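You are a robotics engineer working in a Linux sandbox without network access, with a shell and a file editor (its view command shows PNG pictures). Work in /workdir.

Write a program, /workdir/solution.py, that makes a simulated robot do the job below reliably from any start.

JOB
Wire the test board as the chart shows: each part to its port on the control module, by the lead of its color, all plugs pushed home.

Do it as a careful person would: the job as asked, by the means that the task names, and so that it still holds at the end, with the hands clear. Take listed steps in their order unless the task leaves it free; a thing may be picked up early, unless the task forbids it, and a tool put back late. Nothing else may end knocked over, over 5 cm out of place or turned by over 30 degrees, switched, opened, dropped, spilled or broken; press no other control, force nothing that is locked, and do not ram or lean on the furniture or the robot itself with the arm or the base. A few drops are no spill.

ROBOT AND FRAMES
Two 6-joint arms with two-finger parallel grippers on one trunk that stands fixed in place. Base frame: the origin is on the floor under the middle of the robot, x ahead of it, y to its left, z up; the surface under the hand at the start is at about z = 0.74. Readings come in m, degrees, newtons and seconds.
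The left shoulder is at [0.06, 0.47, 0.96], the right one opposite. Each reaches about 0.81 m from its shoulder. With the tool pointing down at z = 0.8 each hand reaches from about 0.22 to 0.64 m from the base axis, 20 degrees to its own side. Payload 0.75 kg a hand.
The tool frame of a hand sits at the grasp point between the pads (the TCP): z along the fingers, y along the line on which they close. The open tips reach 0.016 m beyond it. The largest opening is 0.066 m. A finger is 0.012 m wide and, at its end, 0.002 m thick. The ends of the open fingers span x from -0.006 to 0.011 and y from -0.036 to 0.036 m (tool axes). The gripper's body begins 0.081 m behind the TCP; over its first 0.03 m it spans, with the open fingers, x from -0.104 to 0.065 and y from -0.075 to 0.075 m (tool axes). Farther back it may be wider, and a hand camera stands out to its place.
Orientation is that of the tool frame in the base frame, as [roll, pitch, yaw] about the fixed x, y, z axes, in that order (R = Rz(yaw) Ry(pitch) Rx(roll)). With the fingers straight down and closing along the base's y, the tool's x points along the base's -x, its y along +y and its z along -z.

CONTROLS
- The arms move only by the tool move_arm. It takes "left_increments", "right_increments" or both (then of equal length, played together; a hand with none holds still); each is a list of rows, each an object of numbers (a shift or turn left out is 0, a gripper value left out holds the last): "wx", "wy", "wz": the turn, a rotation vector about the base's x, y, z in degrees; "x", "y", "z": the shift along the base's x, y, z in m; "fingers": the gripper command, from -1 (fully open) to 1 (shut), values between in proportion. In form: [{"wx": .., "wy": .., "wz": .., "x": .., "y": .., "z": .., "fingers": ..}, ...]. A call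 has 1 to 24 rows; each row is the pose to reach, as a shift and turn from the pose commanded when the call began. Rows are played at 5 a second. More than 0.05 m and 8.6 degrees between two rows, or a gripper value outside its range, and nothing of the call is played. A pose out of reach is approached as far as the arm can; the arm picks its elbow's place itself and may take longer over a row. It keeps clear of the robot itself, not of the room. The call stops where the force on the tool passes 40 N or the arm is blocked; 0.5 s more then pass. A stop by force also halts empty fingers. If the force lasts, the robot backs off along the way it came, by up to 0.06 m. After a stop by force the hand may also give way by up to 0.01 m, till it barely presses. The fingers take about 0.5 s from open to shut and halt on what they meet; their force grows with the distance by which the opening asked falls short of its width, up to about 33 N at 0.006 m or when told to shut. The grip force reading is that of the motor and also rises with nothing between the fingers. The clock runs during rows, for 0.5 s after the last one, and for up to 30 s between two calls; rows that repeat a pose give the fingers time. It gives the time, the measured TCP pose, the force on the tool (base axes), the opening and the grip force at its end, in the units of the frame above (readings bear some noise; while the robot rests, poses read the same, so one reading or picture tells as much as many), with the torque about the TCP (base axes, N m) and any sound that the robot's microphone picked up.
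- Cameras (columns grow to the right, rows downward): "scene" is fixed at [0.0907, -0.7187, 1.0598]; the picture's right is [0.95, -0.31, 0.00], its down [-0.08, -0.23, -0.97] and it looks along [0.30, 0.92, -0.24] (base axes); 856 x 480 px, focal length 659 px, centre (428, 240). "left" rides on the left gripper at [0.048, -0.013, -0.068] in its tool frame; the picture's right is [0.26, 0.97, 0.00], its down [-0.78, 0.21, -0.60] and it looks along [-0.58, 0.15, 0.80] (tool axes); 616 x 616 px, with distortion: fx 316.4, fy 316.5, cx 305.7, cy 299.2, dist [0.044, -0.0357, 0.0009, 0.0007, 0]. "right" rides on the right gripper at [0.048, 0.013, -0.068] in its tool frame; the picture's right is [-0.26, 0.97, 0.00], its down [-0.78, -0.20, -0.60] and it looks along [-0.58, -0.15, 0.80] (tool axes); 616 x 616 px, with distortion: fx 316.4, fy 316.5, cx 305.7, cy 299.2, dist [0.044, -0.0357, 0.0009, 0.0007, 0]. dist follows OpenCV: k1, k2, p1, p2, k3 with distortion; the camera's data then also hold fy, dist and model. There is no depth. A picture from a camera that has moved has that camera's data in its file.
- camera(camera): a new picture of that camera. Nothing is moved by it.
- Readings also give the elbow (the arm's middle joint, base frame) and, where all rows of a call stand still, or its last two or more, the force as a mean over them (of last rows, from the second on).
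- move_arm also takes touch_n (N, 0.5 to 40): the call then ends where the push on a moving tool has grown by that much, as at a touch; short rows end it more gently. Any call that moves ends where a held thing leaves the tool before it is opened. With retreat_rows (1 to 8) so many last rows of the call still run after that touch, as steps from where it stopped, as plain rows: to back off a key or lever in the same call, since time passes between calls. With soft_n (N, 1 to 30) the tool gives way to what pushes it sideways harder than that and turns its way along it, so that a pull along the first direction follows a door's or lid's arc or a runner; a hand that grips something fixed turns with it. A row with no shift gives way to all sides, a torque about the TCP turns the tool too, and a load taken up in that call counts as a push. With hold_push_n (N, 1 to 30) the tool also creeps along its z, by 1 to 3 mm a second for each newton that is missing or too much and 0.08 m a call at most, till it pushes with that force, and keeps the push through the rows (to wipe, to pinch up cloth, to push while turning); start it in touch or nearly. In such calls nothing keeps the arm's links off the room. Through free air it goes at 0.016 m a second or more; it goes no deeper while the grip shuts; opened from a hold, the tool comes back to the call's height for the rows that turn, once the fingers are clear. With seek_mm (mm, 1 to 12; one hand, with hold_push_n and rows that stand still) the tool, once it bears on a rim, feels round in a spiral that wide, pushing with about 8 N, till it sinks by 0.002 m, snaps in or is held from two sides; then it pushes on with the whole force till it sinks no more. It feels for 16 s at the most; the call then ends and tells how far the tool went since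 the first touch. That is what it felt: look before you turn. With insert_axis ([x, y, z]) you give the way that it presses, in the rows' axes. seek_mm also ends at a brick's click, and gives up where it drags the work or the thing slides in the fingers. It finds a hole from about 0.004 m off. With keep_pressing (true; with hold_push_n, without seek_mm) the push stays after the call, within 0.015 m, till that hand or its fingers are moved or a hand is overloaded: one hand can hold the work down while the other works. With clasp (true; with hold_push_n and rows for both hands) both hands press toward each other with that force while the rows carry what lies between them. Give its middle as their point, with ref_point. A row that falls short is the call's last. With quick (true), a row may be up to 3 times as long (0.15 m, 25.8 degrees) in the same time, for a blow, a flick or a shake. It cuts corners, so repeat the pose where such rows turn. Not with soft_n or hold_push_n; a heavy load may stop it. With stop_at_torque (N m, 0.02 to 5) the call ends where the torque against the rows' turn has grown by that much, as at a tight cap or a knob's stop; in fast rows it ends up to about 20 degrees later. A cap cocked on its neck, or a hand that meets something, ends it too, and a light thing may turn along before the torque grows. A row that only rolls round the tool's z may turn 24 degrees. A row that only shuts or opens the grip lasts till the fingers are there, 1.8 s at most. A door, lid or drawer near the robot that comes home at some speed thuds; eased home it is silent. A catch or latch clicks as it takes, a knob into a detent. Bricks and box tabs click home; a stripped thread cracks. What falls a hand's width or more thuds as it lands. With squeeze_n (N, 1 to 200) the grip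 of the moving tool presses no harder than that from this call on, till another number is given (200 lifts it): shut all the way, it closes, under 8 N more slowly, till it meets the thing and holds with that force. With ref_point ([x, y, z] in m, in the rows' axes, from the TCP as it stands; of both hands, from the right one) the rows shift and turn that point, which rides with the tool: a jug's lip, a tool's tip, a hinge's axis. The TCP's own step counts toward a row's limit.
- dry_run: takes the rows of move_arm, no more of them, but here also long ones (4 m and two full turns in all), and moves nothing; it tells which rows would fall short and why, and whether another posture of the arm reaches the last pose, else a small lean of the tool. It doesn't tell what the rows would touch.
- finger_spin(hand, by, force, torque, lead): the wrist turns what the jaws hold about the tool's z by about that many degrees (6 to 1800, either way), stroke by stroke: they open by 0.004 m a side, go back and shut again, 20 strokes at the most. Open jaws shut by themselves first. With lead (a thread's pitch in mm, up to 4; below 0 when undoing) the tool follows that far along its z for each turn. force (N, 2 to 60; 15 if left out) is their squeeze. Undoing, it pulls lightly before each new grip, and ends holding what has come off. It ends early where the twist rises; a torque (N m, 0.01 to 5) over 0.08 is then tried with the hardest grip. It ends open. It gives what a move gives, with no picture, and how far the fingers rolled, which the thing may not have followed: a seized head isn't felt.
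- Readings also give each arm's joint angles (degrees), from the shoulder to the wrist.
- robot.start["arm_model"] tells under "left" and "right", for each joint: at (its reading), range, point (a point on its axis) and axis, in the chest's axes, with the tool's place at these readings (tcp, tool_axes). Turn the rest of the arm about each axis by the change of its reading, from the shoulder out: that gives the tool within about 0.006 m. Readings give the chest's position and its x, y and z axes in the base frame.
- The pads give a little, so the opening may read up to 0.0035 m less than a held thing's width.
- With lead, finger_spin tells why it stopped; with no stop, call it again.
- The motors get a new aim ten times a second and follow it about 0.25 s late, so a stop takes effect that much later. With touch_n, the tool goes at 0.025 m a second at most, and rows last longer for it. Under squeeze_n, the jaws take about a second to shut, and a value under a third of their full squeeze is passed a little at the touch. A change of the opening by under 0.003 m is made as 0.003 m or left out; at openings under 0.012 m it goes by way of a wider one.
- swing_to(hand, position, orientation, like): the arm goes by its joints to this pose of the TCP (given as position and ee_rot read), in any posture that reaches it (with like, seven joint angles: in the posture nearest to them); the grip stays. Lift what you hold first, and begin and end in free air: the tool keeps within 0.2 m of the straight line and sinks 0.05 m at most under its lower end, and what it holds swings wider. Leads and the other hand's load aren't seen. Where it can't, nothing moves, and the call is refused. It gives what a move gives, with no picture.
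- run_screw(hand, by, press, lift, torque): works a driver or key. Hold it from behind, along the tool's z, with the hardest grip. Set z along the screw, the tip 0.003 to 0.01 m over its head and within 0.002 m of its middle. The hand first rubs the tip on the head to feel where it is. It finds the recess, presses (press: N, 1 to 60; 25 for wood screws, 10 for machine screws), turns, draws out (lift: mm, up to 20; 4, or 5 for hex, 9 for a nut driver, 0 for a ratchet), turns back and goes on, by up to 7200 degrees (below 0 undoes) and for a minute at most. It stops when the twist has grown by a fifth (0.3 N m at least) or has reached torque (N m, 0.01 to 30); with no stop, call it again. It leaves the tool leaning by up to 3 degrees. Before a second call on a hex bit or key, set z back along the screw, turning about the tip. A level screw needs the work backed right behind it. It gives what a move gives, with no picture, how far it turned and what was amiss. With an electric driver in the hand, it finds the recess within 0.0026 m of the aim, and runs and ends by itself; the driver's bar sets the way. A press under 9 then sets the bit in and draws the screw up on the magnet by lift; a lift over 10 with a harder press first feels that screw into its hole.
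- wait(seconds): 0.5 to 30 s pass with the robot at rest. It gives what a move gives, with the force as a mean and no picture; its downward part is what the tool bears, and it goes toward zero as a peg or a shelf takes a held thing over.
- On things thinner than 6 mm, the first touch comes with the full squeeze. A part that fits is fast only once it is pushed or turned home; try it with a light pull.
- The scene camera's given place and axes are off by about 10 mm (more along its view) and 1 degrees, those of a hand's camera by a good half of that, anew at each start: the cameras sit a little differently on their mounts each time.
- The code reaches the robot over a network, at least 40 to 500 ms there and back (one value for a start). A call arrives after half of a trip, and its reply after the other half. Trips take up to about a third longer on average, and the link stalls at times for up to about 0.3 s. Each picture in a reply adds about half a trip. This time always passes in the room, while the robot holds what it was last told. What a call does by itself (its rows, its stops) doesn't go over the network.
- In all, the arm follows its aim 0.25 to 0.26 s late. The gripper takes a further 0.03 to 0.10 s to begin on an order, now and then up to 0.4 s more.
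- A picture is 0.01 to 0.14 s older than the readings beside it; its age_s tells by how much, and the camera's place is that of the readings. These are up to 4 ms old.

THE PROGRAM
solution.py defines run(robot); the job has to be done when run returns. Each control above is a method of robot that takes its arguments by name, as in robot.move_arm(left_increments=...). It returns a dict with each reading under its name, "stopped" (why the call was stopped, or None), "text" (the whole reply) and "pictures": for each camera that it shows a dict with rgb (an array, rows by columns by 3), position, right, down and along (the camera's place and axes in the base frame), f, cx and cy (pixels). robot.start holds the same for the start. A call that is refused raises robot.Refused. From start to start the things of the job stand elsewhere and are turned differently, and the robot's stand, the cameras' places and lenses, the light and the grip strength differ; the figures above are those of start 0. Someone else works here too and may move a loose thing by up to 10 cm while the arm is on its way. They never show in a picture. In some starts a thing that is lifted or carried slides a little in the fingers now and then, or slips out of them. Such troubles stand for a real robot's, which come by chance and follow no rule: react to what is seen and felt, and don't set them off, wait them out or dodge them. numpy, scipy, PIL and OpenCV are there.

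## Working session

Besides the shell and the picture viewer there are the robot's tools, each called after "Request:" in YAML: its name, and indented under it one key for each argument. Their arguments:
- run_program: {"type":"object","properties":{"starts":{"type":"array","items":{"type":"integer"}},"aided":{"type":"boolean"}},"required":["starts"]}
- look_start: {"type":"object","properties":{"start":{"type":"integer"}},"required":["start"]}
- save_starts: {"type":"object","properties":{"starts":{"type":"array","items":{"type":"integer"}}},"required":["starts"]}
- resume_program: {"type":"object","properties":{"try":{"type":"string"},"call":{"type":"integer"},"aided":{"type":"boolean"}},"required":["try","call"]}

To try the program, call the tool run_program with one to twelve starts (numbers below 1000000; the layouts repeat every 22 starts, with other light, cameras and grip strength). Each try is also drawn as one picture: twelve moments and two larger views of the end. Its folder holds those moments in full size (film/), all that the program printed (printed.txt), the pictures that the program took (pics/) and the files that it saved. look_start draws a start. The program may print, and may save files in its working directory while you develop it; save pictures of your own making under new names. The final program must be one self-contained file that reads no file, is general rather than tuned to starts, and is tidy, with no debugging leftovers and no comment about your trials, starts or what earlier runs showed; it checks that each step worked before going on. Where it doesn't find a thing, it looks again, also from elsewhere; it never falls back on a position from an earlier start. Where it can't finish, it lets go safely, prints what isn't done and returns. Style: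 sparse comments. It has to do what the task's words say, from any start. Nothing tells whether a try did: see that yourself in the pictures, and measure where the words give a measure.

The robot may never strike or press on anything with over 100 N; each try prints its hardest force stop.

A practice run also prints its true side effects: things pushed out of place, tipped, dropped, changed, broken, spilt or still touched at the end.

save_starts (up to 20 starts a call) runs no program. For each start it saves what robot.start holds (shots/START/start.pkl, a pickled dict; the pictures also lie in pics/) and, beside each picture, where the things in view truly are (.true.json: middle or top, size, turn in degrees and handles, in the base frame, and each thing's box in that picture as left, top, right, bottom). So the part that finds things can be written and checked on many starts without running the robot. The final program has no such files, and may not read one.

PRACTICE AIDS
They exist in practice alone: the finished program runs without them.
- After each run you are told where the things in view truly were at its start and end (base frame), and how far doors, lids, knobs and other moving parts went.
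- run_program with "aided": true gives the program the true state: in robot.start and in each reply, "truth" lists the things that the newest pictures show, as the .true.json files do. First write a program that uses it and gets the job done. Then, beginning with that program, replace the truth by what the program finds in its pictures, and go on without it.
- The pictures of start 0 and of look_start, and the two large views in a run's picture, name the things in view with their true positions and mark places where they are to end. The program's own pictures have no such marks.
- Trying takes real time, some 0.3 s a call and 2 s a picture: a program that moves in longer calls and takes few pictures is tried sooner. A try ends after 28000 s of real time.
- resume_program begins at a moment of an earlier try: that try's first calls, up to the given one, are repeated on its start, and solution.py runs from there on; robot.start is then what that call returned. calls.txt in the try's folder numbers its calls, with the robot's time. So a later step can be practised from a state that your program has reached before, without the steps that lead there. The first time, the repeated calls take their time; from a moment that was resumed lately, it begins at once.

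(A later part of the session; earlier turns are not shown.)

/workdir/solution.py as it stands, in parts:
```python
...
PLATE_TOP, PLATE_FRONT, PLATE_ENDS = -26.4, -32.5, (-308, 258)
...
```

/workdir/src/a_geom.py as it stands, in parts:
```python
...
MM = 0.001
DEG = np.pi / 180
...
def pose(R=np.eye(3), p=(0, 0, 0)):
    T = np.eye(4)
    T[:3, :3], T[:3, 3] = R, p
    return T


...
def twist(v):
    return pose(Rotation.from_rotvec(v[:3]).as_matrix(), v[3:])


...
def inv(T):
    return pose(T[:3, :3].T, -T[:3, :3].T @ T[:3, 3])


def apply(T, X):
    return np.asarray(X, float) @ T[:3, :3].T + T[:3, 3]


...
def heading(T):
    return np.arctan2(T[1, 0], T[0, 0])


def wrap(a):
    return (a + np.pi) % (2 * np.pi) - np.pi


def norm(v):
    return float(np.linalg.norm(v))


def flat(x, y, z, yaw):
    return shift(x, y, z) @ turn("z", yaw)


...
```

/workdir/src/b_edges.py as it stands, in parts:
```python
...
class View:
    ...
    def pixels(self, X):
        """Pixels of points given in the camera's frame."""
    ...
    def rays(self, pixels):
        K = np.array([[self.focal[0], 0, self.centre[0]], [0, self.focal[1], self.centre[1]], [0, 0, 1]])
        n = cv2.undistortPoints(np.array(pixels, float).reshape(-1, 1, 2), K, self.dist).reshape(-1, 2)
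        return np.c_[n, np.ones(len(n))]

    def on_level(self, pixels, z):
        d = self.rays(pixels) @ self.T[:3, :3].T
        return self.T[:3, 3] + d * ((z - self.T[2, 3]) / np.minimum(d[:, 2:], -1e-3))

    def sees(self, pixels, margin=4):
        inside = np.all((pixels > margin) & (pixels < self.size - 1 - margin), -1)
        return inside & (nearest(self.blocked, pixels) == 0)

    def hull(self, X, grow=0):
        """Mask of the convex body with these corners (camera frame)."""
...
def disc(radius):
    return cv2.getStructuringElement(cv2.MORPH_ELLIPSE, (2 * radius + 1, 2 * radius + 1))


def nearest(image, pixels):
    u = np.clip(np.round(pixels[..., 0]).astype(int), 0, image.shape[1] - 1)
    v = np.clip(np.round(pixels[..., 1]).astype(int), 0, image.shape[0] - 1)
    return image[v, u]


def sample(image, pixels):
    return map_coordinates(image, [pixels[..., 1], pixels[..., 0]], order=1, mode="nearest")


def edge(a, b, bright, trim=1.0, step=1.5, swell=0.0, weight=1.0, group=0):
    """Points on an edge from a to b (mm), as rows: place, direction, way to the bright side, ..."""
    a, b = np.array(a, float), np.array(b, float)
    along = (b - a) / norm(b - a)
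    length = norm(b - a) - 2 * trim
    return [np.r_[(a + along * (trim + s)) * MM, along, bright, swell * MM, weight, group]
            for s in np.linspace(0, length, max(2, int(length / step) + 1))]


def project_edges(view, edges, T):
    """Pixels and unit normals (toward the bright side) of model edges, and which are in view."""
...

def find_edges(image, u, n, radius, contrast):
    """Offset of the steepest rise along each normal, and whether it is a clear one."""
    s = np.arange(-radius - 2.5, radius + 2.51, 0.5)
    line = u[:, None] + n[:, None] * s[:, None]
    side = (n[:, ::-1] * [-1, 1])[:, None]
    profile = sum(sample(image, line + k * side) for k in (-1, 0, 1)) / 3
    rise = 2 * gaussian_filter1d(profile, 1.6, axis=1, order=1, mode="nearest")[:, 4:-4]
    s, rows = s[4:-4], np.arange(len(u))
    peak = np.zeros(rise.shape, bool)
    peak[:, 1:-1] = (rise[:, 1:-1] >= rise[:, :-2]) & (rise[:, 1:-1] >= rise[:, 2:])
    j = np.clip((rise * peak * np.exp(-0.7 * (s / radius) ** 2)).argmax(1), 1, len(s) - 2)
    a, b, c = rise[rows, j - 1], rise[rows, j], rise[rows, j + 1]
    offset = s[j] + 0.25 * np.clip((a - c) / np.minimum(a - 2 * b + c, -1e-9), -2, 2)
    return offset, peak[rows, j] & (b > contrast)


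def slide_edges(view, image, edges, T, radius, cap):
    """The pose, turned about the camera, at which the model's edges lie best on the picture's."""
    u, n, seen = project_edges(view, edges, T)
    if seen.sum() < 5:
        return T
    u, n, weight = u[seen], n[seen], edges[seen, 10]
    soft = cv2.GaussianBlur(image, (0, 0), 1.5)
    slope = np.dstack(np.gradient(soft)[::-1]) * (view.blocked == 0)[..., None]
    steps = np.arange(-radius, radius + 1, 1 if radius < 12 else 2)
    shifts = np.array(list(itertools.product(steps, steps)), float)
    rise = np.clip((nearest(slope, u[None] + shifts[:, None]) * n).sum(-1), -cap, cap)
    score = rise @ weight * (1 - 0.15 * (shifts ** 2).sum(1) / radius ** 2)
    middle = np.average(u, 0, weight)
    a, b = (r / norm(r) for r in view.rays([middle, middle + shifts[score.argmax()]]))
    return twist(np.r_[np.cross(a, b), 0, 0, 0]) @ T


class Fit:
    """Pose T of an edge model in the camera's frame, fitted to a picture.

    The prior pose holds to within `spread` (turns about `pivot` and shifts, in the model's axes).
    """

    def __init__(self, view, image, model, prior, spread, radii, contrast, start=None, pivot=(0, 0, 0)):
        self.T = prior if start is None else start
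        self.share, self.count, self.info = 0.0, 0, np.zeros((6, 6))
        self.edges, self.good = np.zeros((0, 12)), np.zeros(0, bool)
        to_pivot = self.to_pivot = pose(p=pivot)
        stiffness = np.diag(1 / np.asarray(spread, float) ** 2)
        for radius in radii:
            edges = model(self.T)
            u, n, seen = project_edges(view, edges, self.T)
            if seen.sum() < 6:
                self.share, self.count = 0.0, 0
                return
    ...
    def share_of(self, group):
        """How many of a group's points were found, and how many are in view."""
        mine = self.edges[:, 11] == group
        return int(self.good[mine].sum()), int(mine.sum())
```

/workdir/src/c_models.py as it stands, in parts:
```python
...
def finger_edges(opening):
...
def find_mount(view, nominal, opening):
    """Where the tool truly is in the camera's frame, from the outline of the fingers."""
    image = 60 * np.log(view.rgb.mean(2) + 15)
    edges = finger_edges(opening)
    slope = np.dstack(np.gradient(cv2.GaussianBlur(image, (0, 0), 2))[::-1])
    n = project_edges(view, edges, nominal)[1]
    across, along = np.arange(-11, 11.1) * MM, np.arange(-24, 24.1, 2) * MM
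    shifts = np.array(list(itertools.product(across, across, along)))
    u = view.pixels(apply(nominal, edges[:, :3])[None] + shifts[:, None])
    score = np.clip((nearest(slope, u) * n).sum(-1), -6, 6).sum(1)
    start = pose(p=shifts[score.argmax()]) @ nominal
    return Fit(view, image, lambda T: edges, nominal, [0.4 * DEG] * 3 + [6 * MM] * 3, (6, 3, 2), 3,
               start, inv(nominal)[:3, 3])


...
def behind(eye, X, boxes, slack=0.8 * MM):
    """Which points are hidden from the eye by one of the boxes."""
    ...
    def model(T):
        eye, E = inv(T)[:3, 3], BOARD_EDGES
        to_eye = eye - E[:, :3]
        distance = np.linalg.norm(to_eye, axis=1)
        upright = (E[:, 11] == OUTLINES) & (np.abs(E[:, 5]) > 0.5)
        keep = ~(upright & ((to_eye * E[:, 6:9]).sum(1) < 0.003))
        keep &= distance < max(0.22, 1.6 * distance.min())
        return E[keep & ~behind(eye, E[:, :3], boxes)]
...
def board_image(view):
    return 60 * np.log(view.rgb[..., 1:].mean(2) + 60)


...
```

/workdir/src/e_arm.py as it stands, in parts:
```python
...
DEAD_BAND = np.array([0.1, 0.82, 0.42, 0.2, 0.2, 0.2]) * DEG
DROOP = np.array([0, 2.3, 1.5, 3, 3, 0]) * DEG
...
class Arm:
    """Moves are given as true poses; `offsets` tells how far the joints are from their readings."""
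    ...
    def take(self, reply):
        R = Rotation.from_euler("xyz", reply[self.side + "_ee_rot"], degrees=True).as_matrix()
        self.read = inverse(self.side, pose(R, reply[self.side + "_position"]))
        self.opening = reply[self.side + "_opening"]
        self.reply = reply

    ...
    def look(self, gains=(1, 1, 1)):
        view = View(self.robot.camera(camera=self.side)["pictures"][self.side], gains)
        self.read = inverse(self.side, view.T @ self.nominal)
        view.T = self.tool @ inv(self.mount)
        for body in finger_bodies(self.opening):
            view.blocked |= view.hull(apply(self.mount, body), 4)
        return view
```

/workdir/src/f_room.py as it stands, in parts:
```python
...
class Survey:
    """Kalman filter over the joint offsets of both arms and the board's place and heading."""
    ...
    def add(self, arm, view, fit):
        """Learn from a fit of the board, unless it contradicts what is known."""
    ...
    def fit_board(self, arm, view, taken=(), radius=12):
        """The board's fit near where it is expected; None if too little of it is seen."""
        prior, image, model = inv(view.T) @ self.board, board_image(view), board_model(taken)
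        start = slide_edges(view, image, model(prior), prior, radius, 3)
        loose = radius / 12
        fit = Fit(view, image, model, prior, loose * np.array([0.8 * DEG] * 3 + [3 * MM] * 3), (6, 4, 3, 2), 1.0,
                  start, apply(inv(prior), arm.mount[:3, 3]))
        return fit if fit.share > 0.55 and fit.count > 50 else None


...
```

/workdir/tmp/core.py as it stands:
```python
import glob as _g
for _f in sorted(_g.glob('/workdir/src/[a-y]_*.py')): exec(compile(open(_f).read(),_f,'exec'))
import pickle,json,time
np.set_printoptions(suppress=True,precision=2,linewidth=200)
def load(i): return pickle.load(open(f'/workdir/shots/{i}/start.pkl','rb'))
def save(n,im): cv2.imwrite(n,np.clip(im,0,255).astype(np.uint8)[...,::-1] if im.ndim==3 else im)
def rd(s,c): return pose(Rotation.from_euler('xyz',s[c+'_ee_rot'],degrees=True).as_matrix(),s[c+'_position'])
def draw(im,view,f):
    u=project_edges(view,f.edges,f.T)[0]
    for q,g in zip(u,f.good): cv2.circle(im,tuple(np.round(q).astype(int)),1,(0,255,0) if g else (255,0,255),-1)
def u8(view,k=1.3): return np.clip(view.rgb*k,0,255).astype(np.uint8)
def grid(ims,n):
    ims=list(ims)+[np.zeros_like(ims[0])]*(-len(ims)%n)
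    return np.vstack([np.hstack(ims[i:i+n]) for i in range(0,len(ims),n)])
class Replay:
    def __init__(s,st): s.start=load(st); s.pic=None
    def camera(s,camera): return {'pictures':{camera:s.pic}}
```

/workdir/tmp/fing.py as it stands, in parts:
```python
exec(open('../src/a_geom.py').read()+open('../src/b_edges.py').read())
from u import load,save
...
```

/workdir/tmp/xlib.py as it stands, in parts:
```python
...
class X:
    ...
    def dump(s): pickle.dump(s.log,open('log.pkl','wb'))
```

View /workdir/tmp/z.png

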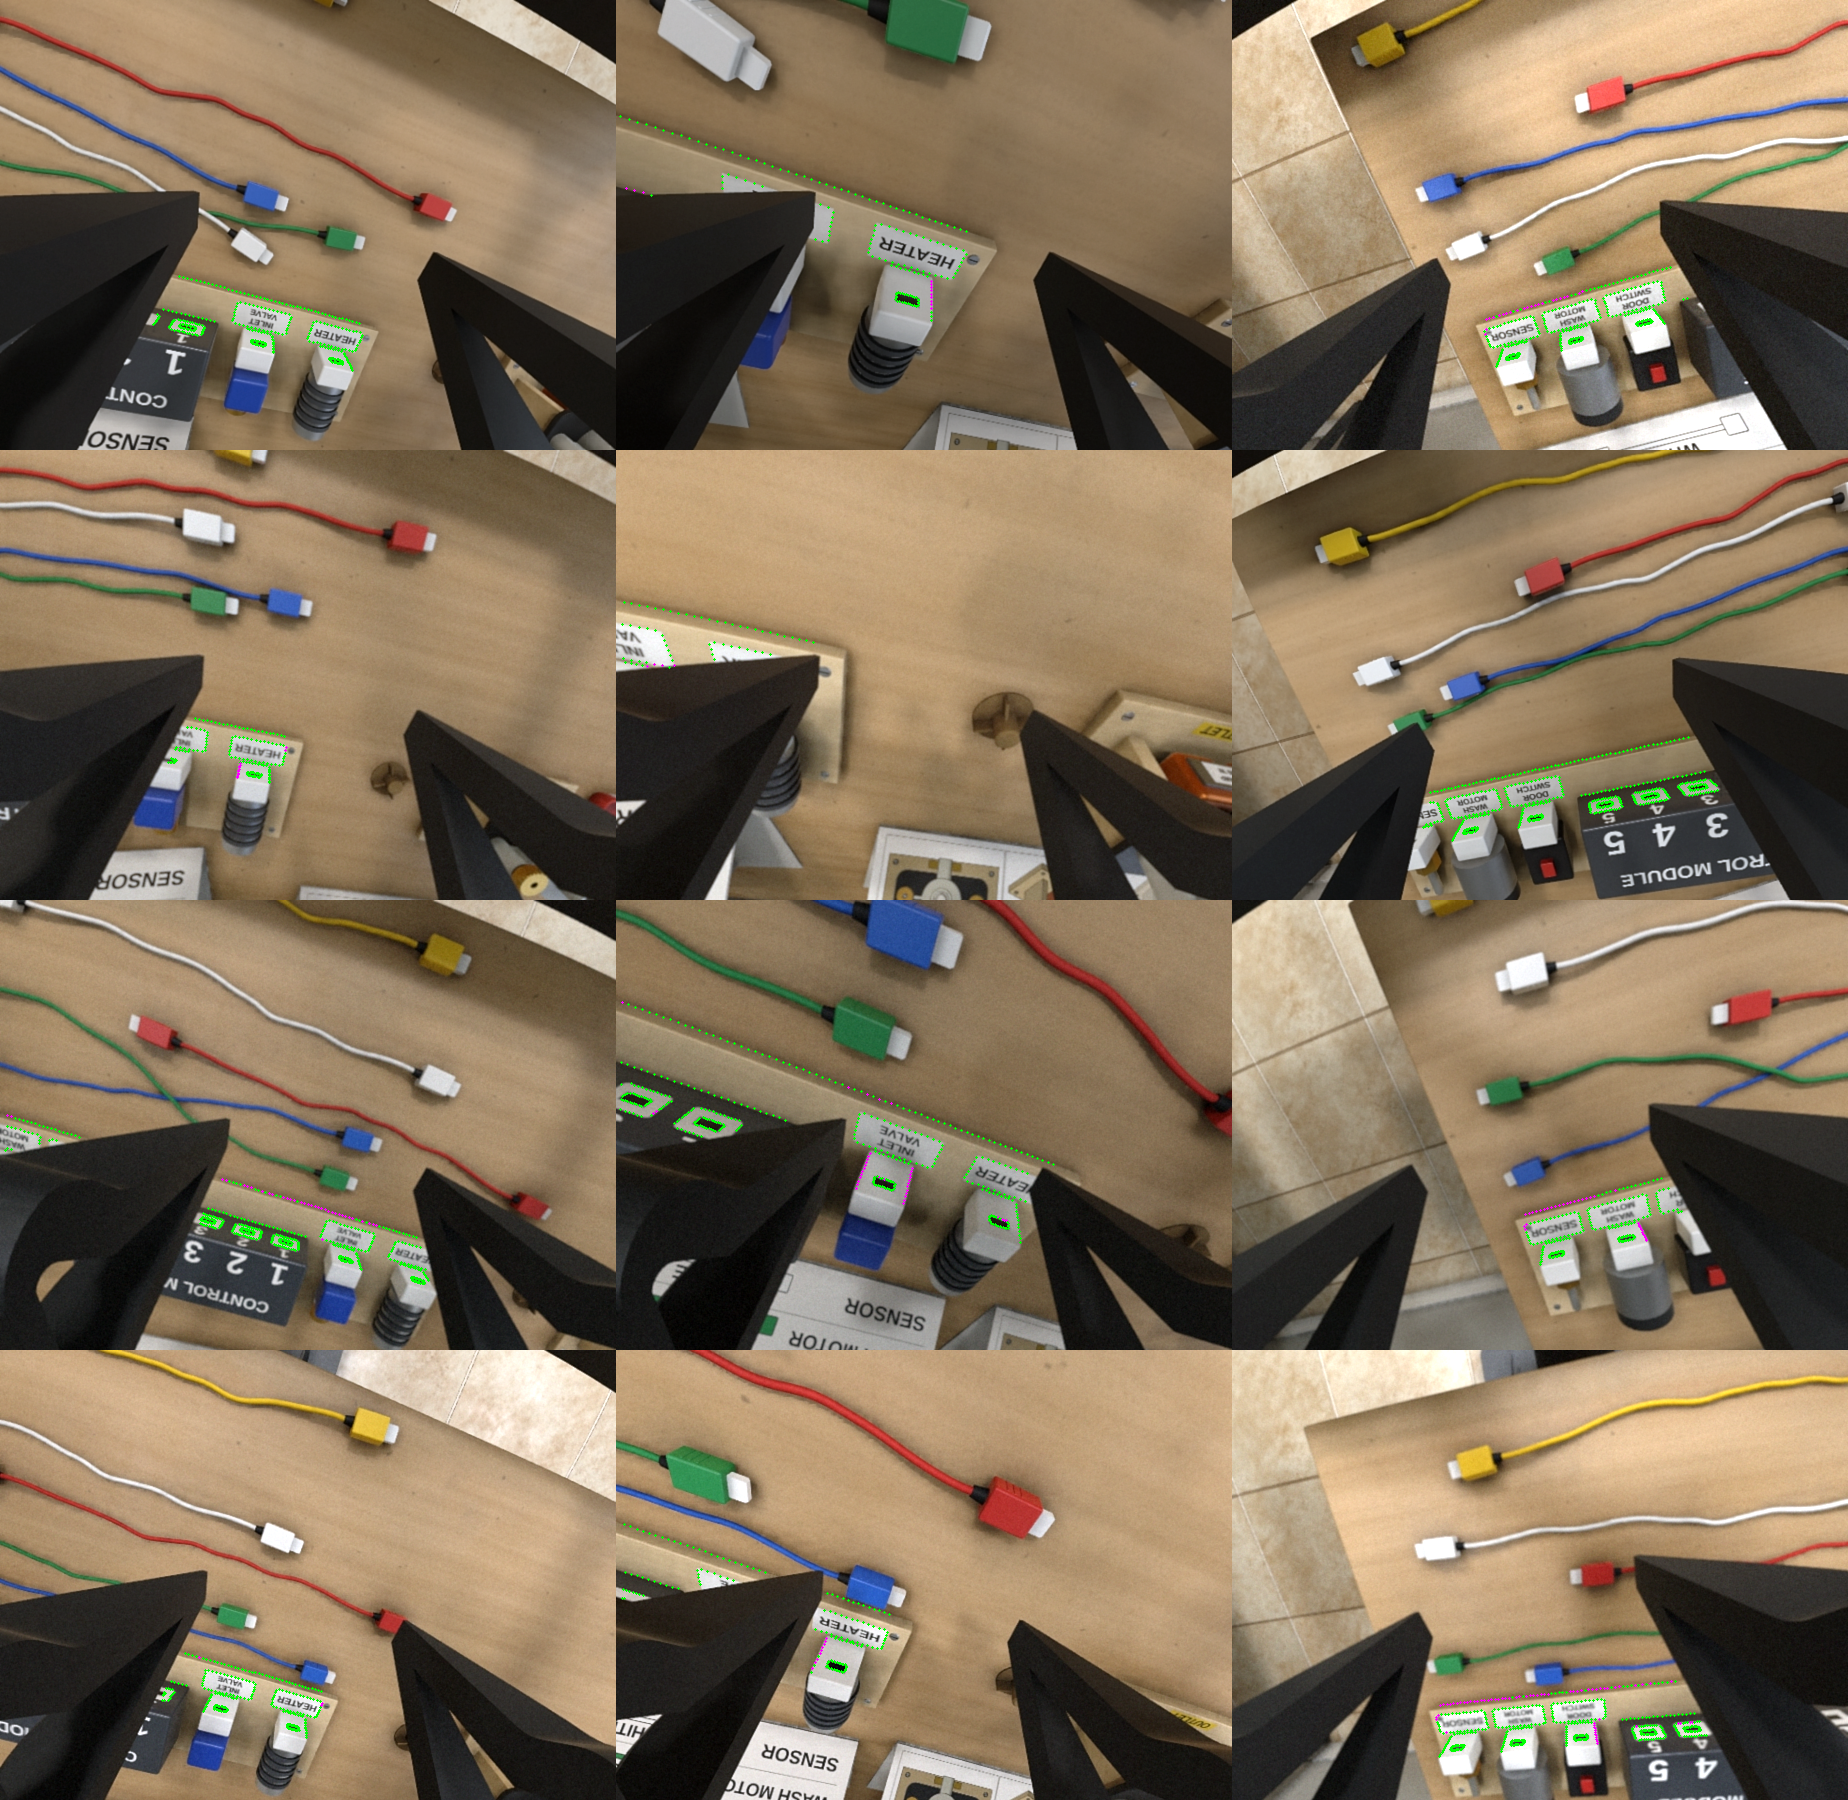

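```bash
cd /workdir
cd tmp; cat >> core.py <<'E'
def views008(st,idx=None):
    L=pickle.load(open(f'/workdir/runs/008_start{st}/log.pkl','rb')); R=Replay(st); x,M,G=pickle.load(open('/workdir/tmp/keep.pkl','rb'))[st]
    arms=[Arm(R,'left'),Arm(R,'right')]; S=Survey(arms); S.state=x.copy(); S.cov*=.01; S.cov[12:,12:]*=1e-4
    for k,a in enumerate(arms): a.mount=M[k]; a.offsets=x[6*k:6*k+6]
    for i in (idx or range(25)):
        c,p,m,truth,slack=L[i]; a=arms[c=='right']; a.take(m); R.pic=p; v=a.look(G[c]); f=S.fit_board(a,v)
        if f: S.add(a,v,f)
        yield i,a,v,S,truth
E
cat > a.py <<'E'
from core import *
C={}
for st in (0,3,5,8):
    for i,a,v,S,truth in views008(st):
        for t in truth:
            if t['name'].endswith('plug'):
                h=(t['yaw']+90)*DEG; p=np.r_[t['centre'][:2],S.table+.016]-.005*np.array([np.cos(h),np.sin(h),0])
                u=v.pixels(apply(inv(v.T),[p]))
                if v.sees(u,10)[0]:
                    x,y=np.round(u[0]).astype(int); c=np.median(v.rgb[y-2:y+3,x-2:x+3].reshape(-1,3),0); C.setdefault(t['name'],[]).append(c)
        u=v.pixels(apply(inv(v.T),np.c_[np.random.uniform(.26,.44,20),np.random.uniform(-.2,.4,20),np.full(20,S.table)])); C.setdefault('wood',[]).extend(nearest(v.rgb,u[v.sees(u)]))
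for k,c in C.items():
    c=np.array(c); l=np.log(c+12); ch=np.c_[l[:,0]-l[:,1],l[:,2]-l[:,1]]
    print(k,len(c),np.percentile(c,[10,50,90],0).round().tolist(),np.percentile(ch,[10,50,90],0).T.round(2).tolist())
E
python3 a.py
```

```text
red plug 35 [[112.0, 42.0, 38.0], [168.0, 57.0, 53.0], [188.0, 81.0, 72.0]] [[0.31, 0.96, 1.16], [-0.24, -0.07, -0.02]]
white plug 42 [[104.0, 88.0, 67.0], [221.0, 222.0, 223.0], [257.0, 256.0, 261.0]] [[-0.01, 0.0, 0.19], [-0.3, 0.0, 0.02]]
blue plug 64 [[35.0, 66.0, 73.0], [56.0, 85.0, 167.0], [90.0, 111.0, 199.0]] [[-0.59, -0.41, 0.12], [-0.2, 0.59, 0.66]]
green plug 68 [[41.0, 100.0, 61.0], [65.0, 123.0, 77.0], [141.0, 144.0, 93.0]] [[-0.92, -0.59, 0.15], [-0.51, -0.43, -0.29]]
wood 536 [[113.0, 92.0, 67.0], [163.0, 135.0, 102.0], [207.0, 176.0, 140.0]] [[0.08, 0.17, 0.2], [-0.32, -0.25, -0.11]]
yellow plug 16 [[131.0, 105.0, 23.0], [227.0, 188.0, 43.0], [261.0, 221.0, 92.0]] [[0.15, 0.18, 0.23], [-1.33, -1.19, -0.85]]
```

```bash
cd /workdir; python3 - <<'E'
s=open('src/b_edges.py').read()
s=s.replace('''def sample(image, pixels):
    return map_coordinates(image, [pixels[..., 1], pixels[..., 0]], order=1, mode="nearest")


def edge(a, b, bright, trim=1.0, step=1.5, swell=0.0, weight=1.0, group=0):
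    """Points on an edge from a to b (mm), as rows: place, direction, way to the bright side, ..."""''','''def sample(images, layer, pixels):
    layer = np.broadcast_to(layer[:, None], pixels.shape[:2])
    return map_coordinates(images, [layer, pixels[..., 1], pixels[..., 0]], order=1, mode="nearest")


def edge(a, b, bright, trim=1.0, step=1.5, swell=0.0, weight=1.0, group=0, layer=0):
    """Points on an edge from a to b (mm), as rows: place, direction, way to the bright side, and the rest.

    `swell` is the radius of a rounded edge, `layer` the image in which it shows.
    """''')
s=s.replace("swell * MM, weight, group]","swell * MM, weight, group, layer]")
s=s.replace("def find_edges(image, u, n, radius, contrast):","def find_edges(images, layer, u, n, radius, contrast):")
s=s.replace("sample(image, line + k * side)","sample(images, layer, line + k * side)")
a=s.index("def slide_edges"); b=s.index("class Fit")
s=s[:a]+'''def slopes(view, images, blur=1.5):
    return np.array([np.dstack(np.gradient(cv2.GaussianBlur(image, (0, 0), blur))[::-1])
                     for image in images]) * (view.blocked == 0)[..., None]


def edge_score(slope, edges, u, n, cap):
    """How well the edges, at each of several sets of pixels u, lie on rises of the picture."""
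    x = np.clip(np.round(u[..., 0]).astype(int), 0, slope.shape[2] - 1)
    y = np.clip(np.round(u[..., 1]).astype(int), 0, slope.shape[1] - 1)
    return np.clip((slope[edges[:, 12].astype(int), y, x] * n).sum(-1), -cap, cap) @ edges[:, 10]


def slide_edges(view, slope, edges, T, radius, cap):
    """The pose, turned about the camera, at which the model's edges lie best on the picture's."""
    u, n, seen = project_edges(view, edges, T)
    if seen.sum() < 5:
        return T
    steps = np.arange(-radius, radius + 1, 1 if radius < 12 else 2)
    shifts = np.array(list(itertools.product(steps, steps)), float)
    score = edge_score(slope, edges[seen], u[seen] + shifts[:, None], n[seen], cap)
    best = shifts[(score * (1 - 0.15 * (shifts ** 2).sum(1) / radius ** 2)).argmax()]
    middle = u[seen].mean(0)
    a, b = (r / norm(r) for r in view.rays([middle, middle + best]))
    return twist(np.r_[np.cross(a, b), 0, 0, 0]) @ T


'''+s[b:]
s=s.replace("def __init__(self, view, image, model,","def __init__(self, view, images, model,").replace("find_edges(image, u, n, radius, contrast)\n            frame","find_edges(images, edges[:, 12], u, n, radius, contrast)\n            frame").replace("np.zeros((0, 12))","np.zeros((0, 13))")
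open('src/b_edges.py','w').write(s)
s=open('src/c_models.py').read()
s=s.replace('''    image = 60 * np.log(view.rgb.mean(2) + 15)
    edges = finger_edges(opening)
    slope = np.dstack(np.gradient(cv2.GaussianBlur(image, (0, 0), 2))[::-1])
''','''    image = 60 * np.log(view.rgb.mean(2) + 15)[None]
    edges = finger_edges(opening)
''').replace("score = np.clip((nearest(slope, u) * n).sum(-1), -6, 6).sum(1)","score = edge_score(slopes(view, image, 2), edges, u, n, 6)")
s=s.replace("return 60 * np.log(view.rgb[..., 1:].mean(2) + 60)","return 60 * np.log(view.rgb[..., 1:].mean(2) + 60)[None]")
open('src/c_models.py','w').write(s)
s=open('src/f_room.py').read()
s=s.replace("slide_edges(view, image, model(prior)","slide_edges(view, slopes(view, image), model(prior)")
open('src/f_room.py','w').write(s)
E
cat > src/d_plugs.py <<'E'

# ---------------------------------------------------------------- plugs
# A plug's frame: origin in the middle of its front face, x along its nose, z up. Sizes in mm.

BODY = np.array([[-28.0, -9, -8], [0, 9, 8]])
NOSE = np.array([[0.0, -6, -3], [10, 6, 3]])
BOOT_END, BOOT_RADII, ROUNDING = -36.0, (3.5, 3.0), 1.2
MIDDLE = np.array([-14, 0, 0]) * MM
COLOURED, DARK, WHITE = 0, 1, 2


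def outline(eye, box, rounding, layer):
    """The edges of a rounded box that are its outline from the eye."""
    box = box + [[rounding], [-rounding]]
    facing = np.array([eye < box[0], eye > box[1]])
    rows = []
    for axis, s, t in itertools.product(range(3), (0, 1), (0, 1)):
        j, k = (axis + 1) % 3, (axis + 2) % 3
        if facing[s, j] != facing[t, k]:
            ends = box.copy()
            ends[:, j], ends[:, k] = box[s, j], box[t, k]
            rows += edge(*ends, box.mean(0) - ends.mean(0), 0.8, 1.2, rounding, 1, layer, layer)
    return rows


def plug_edges(T):
    eye = inv(T)[:3, 3] / MM
    rows = outline(eye, BODY, ROUNDING, COLOURED) + outline(eye, NOSE, 0.6, WHITE)
    toward = np.arctan2(eye[2], eye[1])
    spokes = [np.array([0, np.cos(toward + a), np.sin(toward + a)]) for a in np.arange(-90, 91, 22.5) * DEG]
    for s in (spokes[0], spokes[-1]):
        rows += edge([BODY[0, 0], 0, 0] + BOOT_RADII[0] * s, [BOOT_END, 0, 0] + BOOT_RADII[1] * s, -s,
                     0.8, 1.0, 0, 1, DARK, DARK)
    if eye[0] < BODY[0, 0]:
        rows += [np.r_[([BODY[0, 0], 0, 0] + BOOT_RADII[0] * s) * MM, np.cross(s, [1, 0, 0]), -s, 0, 1, DARK, DARK]
                 for s in spokes[1:-1]]
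    E = np.array(rows)
    hidden = behind(eye * MM, E[:, :3], [BODY * MM]) & (E[:, 12] != COLOURED)
    tail = np.array([[BOOT_END - 12, -4.5, -4.5], [BODY[0, 0], 4.5, 4.5]])
    hidden |= behind(eye * MM, E[:, :3], [tail * MM, NOSE * MM]) & (E[:, 12] == COLOURED)
    return E[~hidden]


def colourfulness(rgb, colour):
    """About 1 on plastic of that colour; 0 or less on wood, black and the other colours."""
    r, g, b = np.moveaxis(np.log(np.maximum(rgb, 0) + 12), -1, 0)
    red, blue = r - g, b - g
    if colour == "red":
        return (red + 0.7 * blue) / 0.9
    if colour == "green":
        return (-red - 0.35 * blue - 0.6 * np.maximum(blue, 0) - 0.5 * np.maximum(-blue - 0.7, 0)) / 0.7
    if colour == "blue":
        return (blue - 0.5 * red) / 0.75
    if colour == "yellow":
        return (-blue - 0.25 - 1.2 * np.maximum(np.abs(red - 0.18) - 0.1, 0)) / 0.9
    return 0.8 * (b - 4.8) + 2 * (0.3 - np.hypot(red, blue))


def plug_images(view, colour):
    return 50 * np.array([np.maximum(colourfulness(view.rgb, colour), -0.35),
                          -np.log(view.rgb.max(2) + 25), np.log(view.rgb.min(2) + 25)], np.float32)
E
cd tmp; cat > a.py <<'E'
from core import *
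ims=[]
for st,idx in ((0,[6,4]),(5,[16]),(8,[6,0])):
    for i,a,v,S,truth in views008(st,idx):
        ims.append(u8(v,1)[:300,::1])
        for c in ('red','green','blue','yellow','white'):
            ims.append(np.dstack([np.clip(colourfulness(v.rgb,c)*150+60,0,255).astype(np.uint8)[:300]]*3))
save('z.png',cv2.resize(grid(ims,6),None,fx=.54,fy=.54,interpolation=cv2.INTER_AREA))
E
python3 a.py
```

```text
(no output)
```

View /workdir/tmp/z.png

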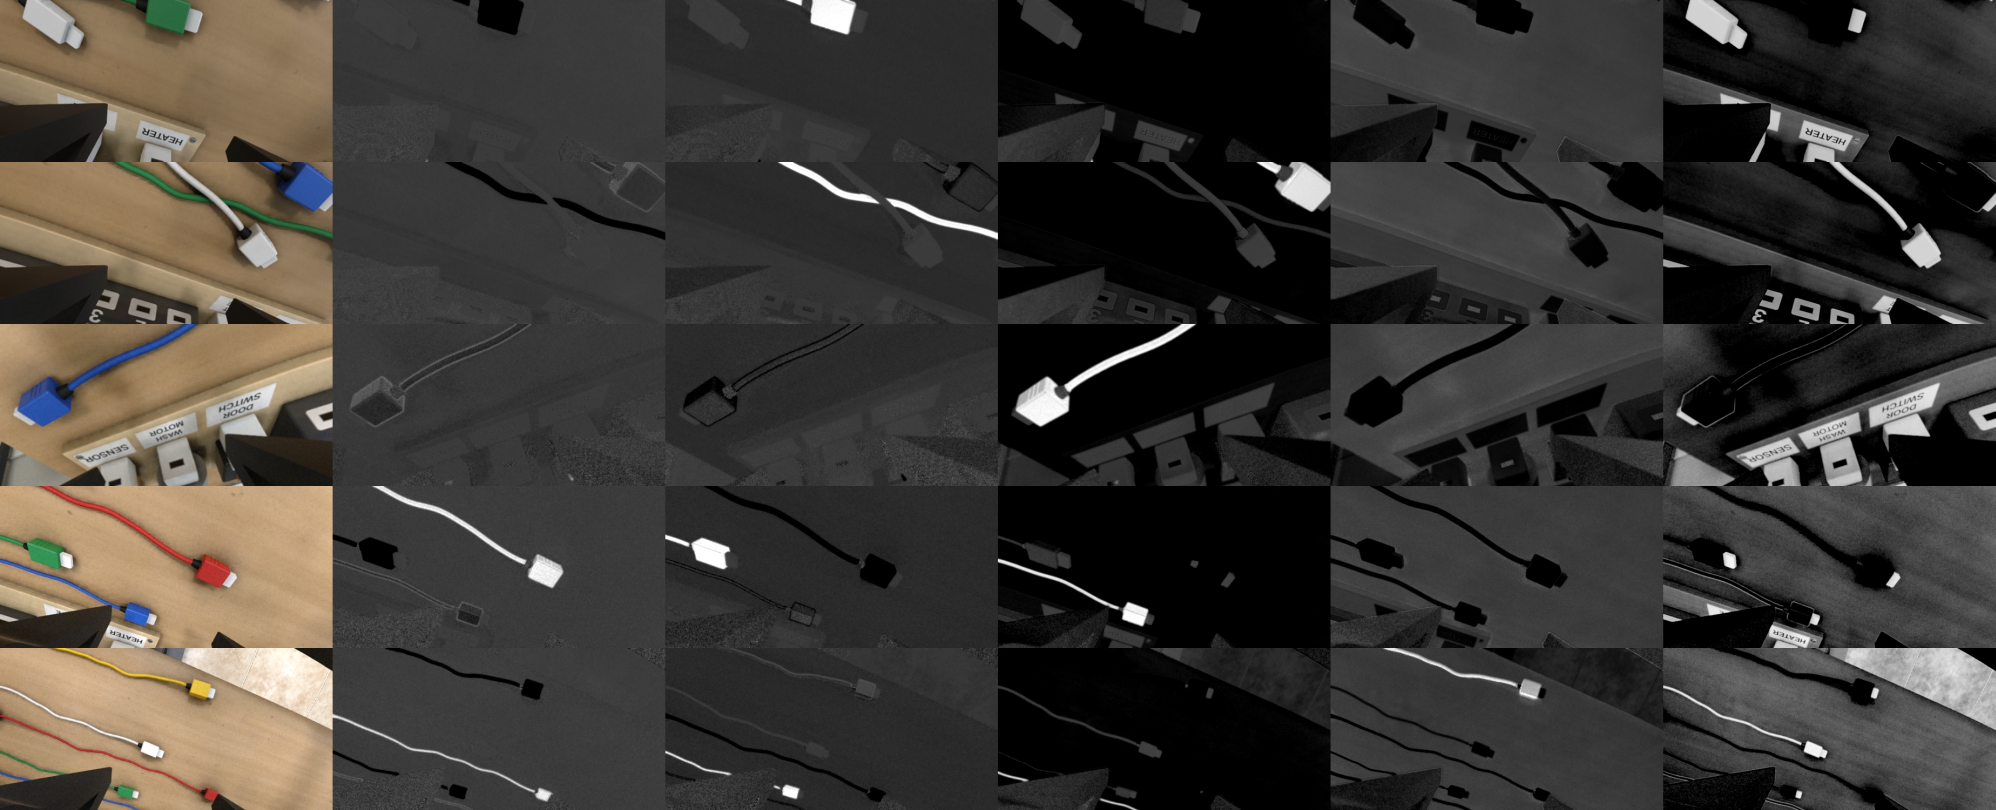

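```bash
cd /workdir; cat >> src/d_plugs.py <<'E'


def corners(box):
    return np.array(list(itertools.product(*np.array(box).T)))


def plug_fit(view, images, prior, spread, radii, start=None):
    return Fit(view, images, plug_edges, prior, spread, radii, 1.2, start, MIDDLE)


def is_plug(fit):
    """Whether the body's outline was found, and a boot or a nose with it."""
    found, seen = np.array([fit.share_of(layer) for layer in (COLOURED, DARK, WHITE)]).T
    return bool(seen[0] > 45 and found[0] > 0.6 * seen[0] and found[1:].sum() > max(6, 0.45 * seen[1:].sum()))


def plug_at(view, images, slope, place, table, headings, radius):
    """Fit of a plug that lies on the table near a place, with one of these headings."""
    best, to_camera = [], inv(view.T)
    scale = view.focal[0] / apply(to_camera, place)[2]
    steps = np.linspace(-radius, radius, 2 * min(10, int(radius * scale / 1.5) + 1) + 1) * scale
    shifts = np.array(list(itertools.product(steps, steps)))
    level = table + BODY[1, 2] * MM
    middle = view.pixels(apply(to_camera, [place[0], place[1], level]))
    for yaw in headings:
        T = to_camera @ flat(place[0], place[1], level, yaw) @ pose(p=-MIDDLE)
        edges = plug_edges(T)
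        u, n, _ = project_edges(view, edges, T)
        score = edge_score(slope, edges, u + shifts[:, None], n, 4)
        best.append((score.max(), yaw, shifts[score.argmax()]))
    _, yaw, offset = max(best, key=lambda b: b[0])
    prior = to_camera @ flat(*view.on_level([middle + offset], level)[0], yaw) @ pose(p=-MIDDLE)
    reach = float(np.clip(2 * MM * scale, 2.5, 8))
    return plug_fit(view, images, prior, [2 * DEG, 2 * DEG, 10 * DEG, 5 * MM, 5 * MM, 2.5 * MM],
                    (reach, 0.7 * reach, max(2, 0.5 * reach), 2))


class Map:
    """The bench from above, a pixel to the millimetre."""

    LOW, SIZE = np.array([0.10, -0.45]), (560, 1120)

    @classmethod
    def of(cls, view, image, z):
        X = np.dstack([*(np.indices(cls.SIZE) * MM + cls.LOW[:, None, None]), np.full(cls.SIZE, z)])
        X = apply(inv(view.T), X[::4, ::4])
        u = np.where(X[..., 2:] > 0.02, view.pixels(X), -999).astype(np.float32)
        u = cv2.warpAffine(u, np.float32([[4, 0, 0], [0, 4, 0]]), cls.SIZE[::-1], borderMode=cv2.BORDER_REPLICATE)
        return cv2.remap(image, u, None, cv2.INTER_LINEAR)

    @classmethod
    def place(cls, cell):
        return cls.LOW + np.asarray(cell) * MM

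    @classmethod
    def cell(cls, place):
        return np.clip(np.round((np.asarray(place)[..., :2] - cls.LOW) / MM).astype(int), 0, np.array(cls.SIZE) - 1)


def find_plugs(view, colour, table, excluded):
    """Fits of the plugs of that colour that lie on the table, outside the excluded pixels."""
    mask = (cv2.GaussianBlur(colourfulness(view.rgb, colour), (0, 0), 0.8) > 0.42) & (view.blocked == 0) & ~excluded
    plan = Map.of(view, mask.astype(np.uint8) * 255, table + 0.011) > 127
    cores = cv2.erode(plan.astype(np.uint8), disc(5))
    count, _, stats, centres = cv2.connectedComponentsWithStats(cores)
    blobs = [i for i in range(1, count) if 12 < stats[i, cv2.CC_STAT_AREA] < 1500]
    if not blobs:
        return []
    images = plug_images(view, colour)
    slope = slopes(view, images)
    fits = [plug_at(view, images, slope, np.r_[Map.place(centres[i][::-1]), table + 0.011], table,
                    np.arange(0, 360, 12) * DEG, 0.009) for i in blobs[:12]]
    return [fit for fit in fits if is_plug(fit)]
E
cd tmp; cat > a.py <<'E'
from core import *
ims=[]; keep=[]
for st in (0,3,5,8):
    for i,a,v,S,truth in views008(st):
        ex=v.hull(apply(inv(v.T)@S.board,corners([[PLATE_FRONT,PLATE_ENDS[0],-38],[250,PLATE_ENDS[1],PLATE_TOP]])*MM))>0
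        t=time.time(); im=u8(v,1); s=''
        for c in ('red','green','blue','yellow','white'):
            for f in find_plugs(v,c,S.table,ex):
                draw(im,v,f); P=v.T@f.T; m=apply(P,[-.009,0,0]); tr=[t for t in truth if t['name']==c+' plug']
                tt=min(tr,key=lambda t:norm(t['centre'][:2]-m[:2])) if tr else None
                d=norm(f.T[:3,3]); 
                s+=f' | {c} d{d*1e3:.0f} {f.share:.2f} '+(f"{(m[:2]-tt['centre'][:2])*1e3} z{(m[2]-S.table)*1e3:.1f} {wrap(heading(P)-(tt['yaw']+90)*DEG)/DEG:.0f}" if tt else 'NOTRUTH')
                if d<.2: keep.append((st,i,c,v,f.T,S.table))
        print(st,i,round(time.time()-t,1),s)
        if (st,i) in ((0,6),(0,4),(5,16),(8,6),(8,0),(3,13),(3,10),(5,21),(0,9)): ims.append(im[:400])
save('z.png',grid(ims,3)); pickle.dump([(st,i,c,v.__dict__,T,tb) for st,i,c,v,T,tb in keep[::2]],open('close.pkl','wb'))
E
python3 a.py | cut -c1-260 | awk 'NR%2==0'
```

```text
0 1 0.6 
0 3 0.1 
0 5 0.9  | green d185 0.85 [-13.41   3.82] z6.6 0 | white d167 0.95 [-13.14   2.76] z8.5 1
0 7 0.9  | green d194 0.83 [-13.01   3.78] z6.6 1 | blue d197 0.92 [-13.17   3.57] z8.9 1 | white d213 0.82 [-13.6    3.97] z8.7 1
0 9 0.8 
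0 11 1.0  | red d319 0.91 [-14.     4.84] z7.1 0 | green d283 0.93 [-12.95   5.59] z6.8 -0 | blue d246 0.97 [-12.58   4.15] z7.0 1 | white d264 0.98 [-13.53   3.69] z8.7 1
0 13 2.2  | green d317 0.92 [-9.31  4.71] z7.1 0 | blue d330 1.00 [-9.05  1.76] z9.0 1 | white d327 0.98 [-9.12  3.03] z9.6 0
0 15 0.3  | green d197 0.88 [-7.7   2.43] z5.2 -0
0 17 0.9  | green d169 0.82 [-8.38  4.46] z5.7 -0 | white d167 0.94 [-9.11  3.03] z9.1 0
0 19 0.7  | green d254 0.87 [-8.48  4.16] z5.6 -2 | white d204 0.90 [-9.    1.86] z8.7 -0
0 21 1.1  | green d220 0.98 [-9.36  5.25] z5.7 0 | blue d265 0.97 [-10.03   1.53] z7.1 -0 | white d256 0.92 [-9.32  5.07] z9.1 1
0 23 1.4  | red d237 0.86 [-10.27   2.24] z7.8 2 | green d271 0.94 [-9.56  2.8 ] z5.8 -1 | blue d251 0.99 [-8.96  0.93] z8.6 0 | white d264 0.98 [-10.37   2.22] z10.2 -0
3 0 1.6  | red d347 0.87 [-9.74  3.44] z7.4 1 | blue d312 0.94 [-7.8   2.62] z9.9 -0 | white d321 0.79 [-8.38  2.11] z9.5 0
3 2 0.3 
3 4 0.1 
3 6 0.3 
3 8 0.6 
3 10 1.4  | red d333 0.82 [-9.3   8.79] z7.6 0 | green d210 0.74 [-7.3   3.69] z8.7 1 | blue d249 0.84 [-6.99  4.31] z8.4 -1 | white d209 0.94 [-7.43  3.21] z9.5 -0
3 12 0.3 
3 14 0.6 
3 16 0.7 
3 18 1.4  | green d162 0.84 [-5.97  3.21] z9.0 -0
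3 20 0.8  | white d320 0.98 [-7.95  1.  ] z9.6 1
3 22 1.3  | green d255 0.90 [-4.86  1.86] z6.4 1 | blue d209 0.94 [-4.89  3.92] z8.3 -0 | white d256 0.92 [-4.86  2.91] z8.8 -0
3 24 0.1 
5 1 1.6 
5 3 0.4 
5 5 0.6  | green d202 0.88 [-0.36 -7.95] z5.6 1 | blue d190 0.88 [-1.32 -7.65] z8.6 -0
5 7 1.0  | red d315 0.90 [-1.28 -9.75] z5.9 1 | green d230 0.72 [ 0.55 -8.17] z4.1 -1 | blue d205 0.80 [-1.22 -6.57] z8.2 1 | blue d493 0.78 [-1.7  -7.74] z5.5 3
5 9 0.8  | red d209 0.78 [-2.7 -7.1] z5.9 -1
5 11 1.5  | red d274 0.98 [-1.91 -7.55] z7.0 -0 | yellow d283 0.83 [-2.96 -5.49] z8.3 0 | white d297 0.86 [-2.25 -6.06] z9.2 -0
5 13 1.7  | red d317 0.92 [-2.45 -3.47] z7.3 -1 | green d297 0.93 [-3.51 -6.22] z8.6 -0 | blue d307 0.98 [-2.88 -6.51] z8.3 0 | white d300 0.76 [-5.4  -4.79] z9.3 -1
5 15 0.5  | blue d212 0.88 [-1.17 -9.7 ] z6.2 -0
5 17 0.6  | blue d158 0.90 [-4.15 -7.04] z8.9 -1
5 19 0.9  | green d209 0.69 [-4.19 -6.17] z8.0 -1 | blue d232 0.87 [-3.3 -6.4] z6.3 -2
5 21 1.6  | green d220 0.91 [-3.21 -7.52] z7.7 -1 | blue d226 0.99 [-1.55 -7.13] z7.3 1
5 23 1.4  | red d272 0.73 [-1.98 -6.12] z7.6 0 | green d234 0.76 [-3.44 -7.64] z7.3 -1 | blue d266 0.99 [-2.58 -8.36] z6.2 -1 | white d217 0.87 [-4.16 -6.97] z11.9 -1
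8 0 1.0  | red d358 1.00 [-1.71 -4.96] z8.2 -1 | green d340 0.98 [-3.67 -8.52] z7.3 -1 | blue d362 0.99 [-2.62 -7.11] z7.7 -1 | yellow d337 0.88 [-5.31 -5.34] z9.7 -0 | white d320 0.92 [-3.99 -5.94] z10.2 -1
8 2 0.5  | green d257 0.94 [-0.13 -3.74] z4.9 -1 | blue d342 0.94 [-0.75 -4.88] z7.0 -2
8 4 0.7  | green d210 0.95 [-0.93 -5.51] z5.1 1 | blue d280 0.95 [-1.98 -6.1 ] z7.5 -1 | white d184 0.92 [-2.84 -4.33] z8.9 -1
8 6 0.5  | red d196 0.95 [-0.89 -6.13] z8.3 -0 | blue d225 0.93 [-2.28 -7.56] z8.5 -1
8 8 0.8  | green d227 0.84 [-0.77 -5.34] z6.5 -2 | blue d408 0.83 [-8.22 -1.05] z6.0 2 | yellow d400 0.89 [-6.71 -9.47] z5.2 -2
8 10 1.8  | red d363 0.72 [-0.51 -2.26] z6.9 -4 | green d266 0.98 [-1.31 -5.38] z4.6 -1 | blue d341 0.95 [-1.97 -7.  ] z7.5 -2 | yellow d296 0.91 [-4.64 -2.45] z7.6 0 | white d250 0.85 [-3.23 -5.71] z9.1 -1
8 12 0.7  | green d237 0.93 [-0.41 -4.81] z4.9 0 | blue d309 0.97 [-0.75 -4.79] z6.7 -2
8 14 0.3  | blue d251 0.93 [-4.56 -8.08] z5.7 -1
8 16 0.5  | blue d196 0.92 [-5.51 -7.28] z6.9 -2
8 18 0.9  | green d202 0.75 [-6.15 -6.48] z4.4 -1
8 20 1.6  | red d186 0.76 [-4.89 -6.49] z6.9 -2 | red d519 0.91 [-0.03 -7.17] z6.4 -13 | white d693 0.68 [150.36 306.57] z7.3 147
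8 22 2.0  | red d189 0.84 [-5.39 -6.11] z7.9 -2 | yellow d214 0.91 [-7.58 -6.32] z7.2 -1 | white d232 0.97 [-7.28 -5.02] z10.4 -1
8 24 0.3  | blue d247 0.93 [-5.26 -7.48] z6.5 -1
```

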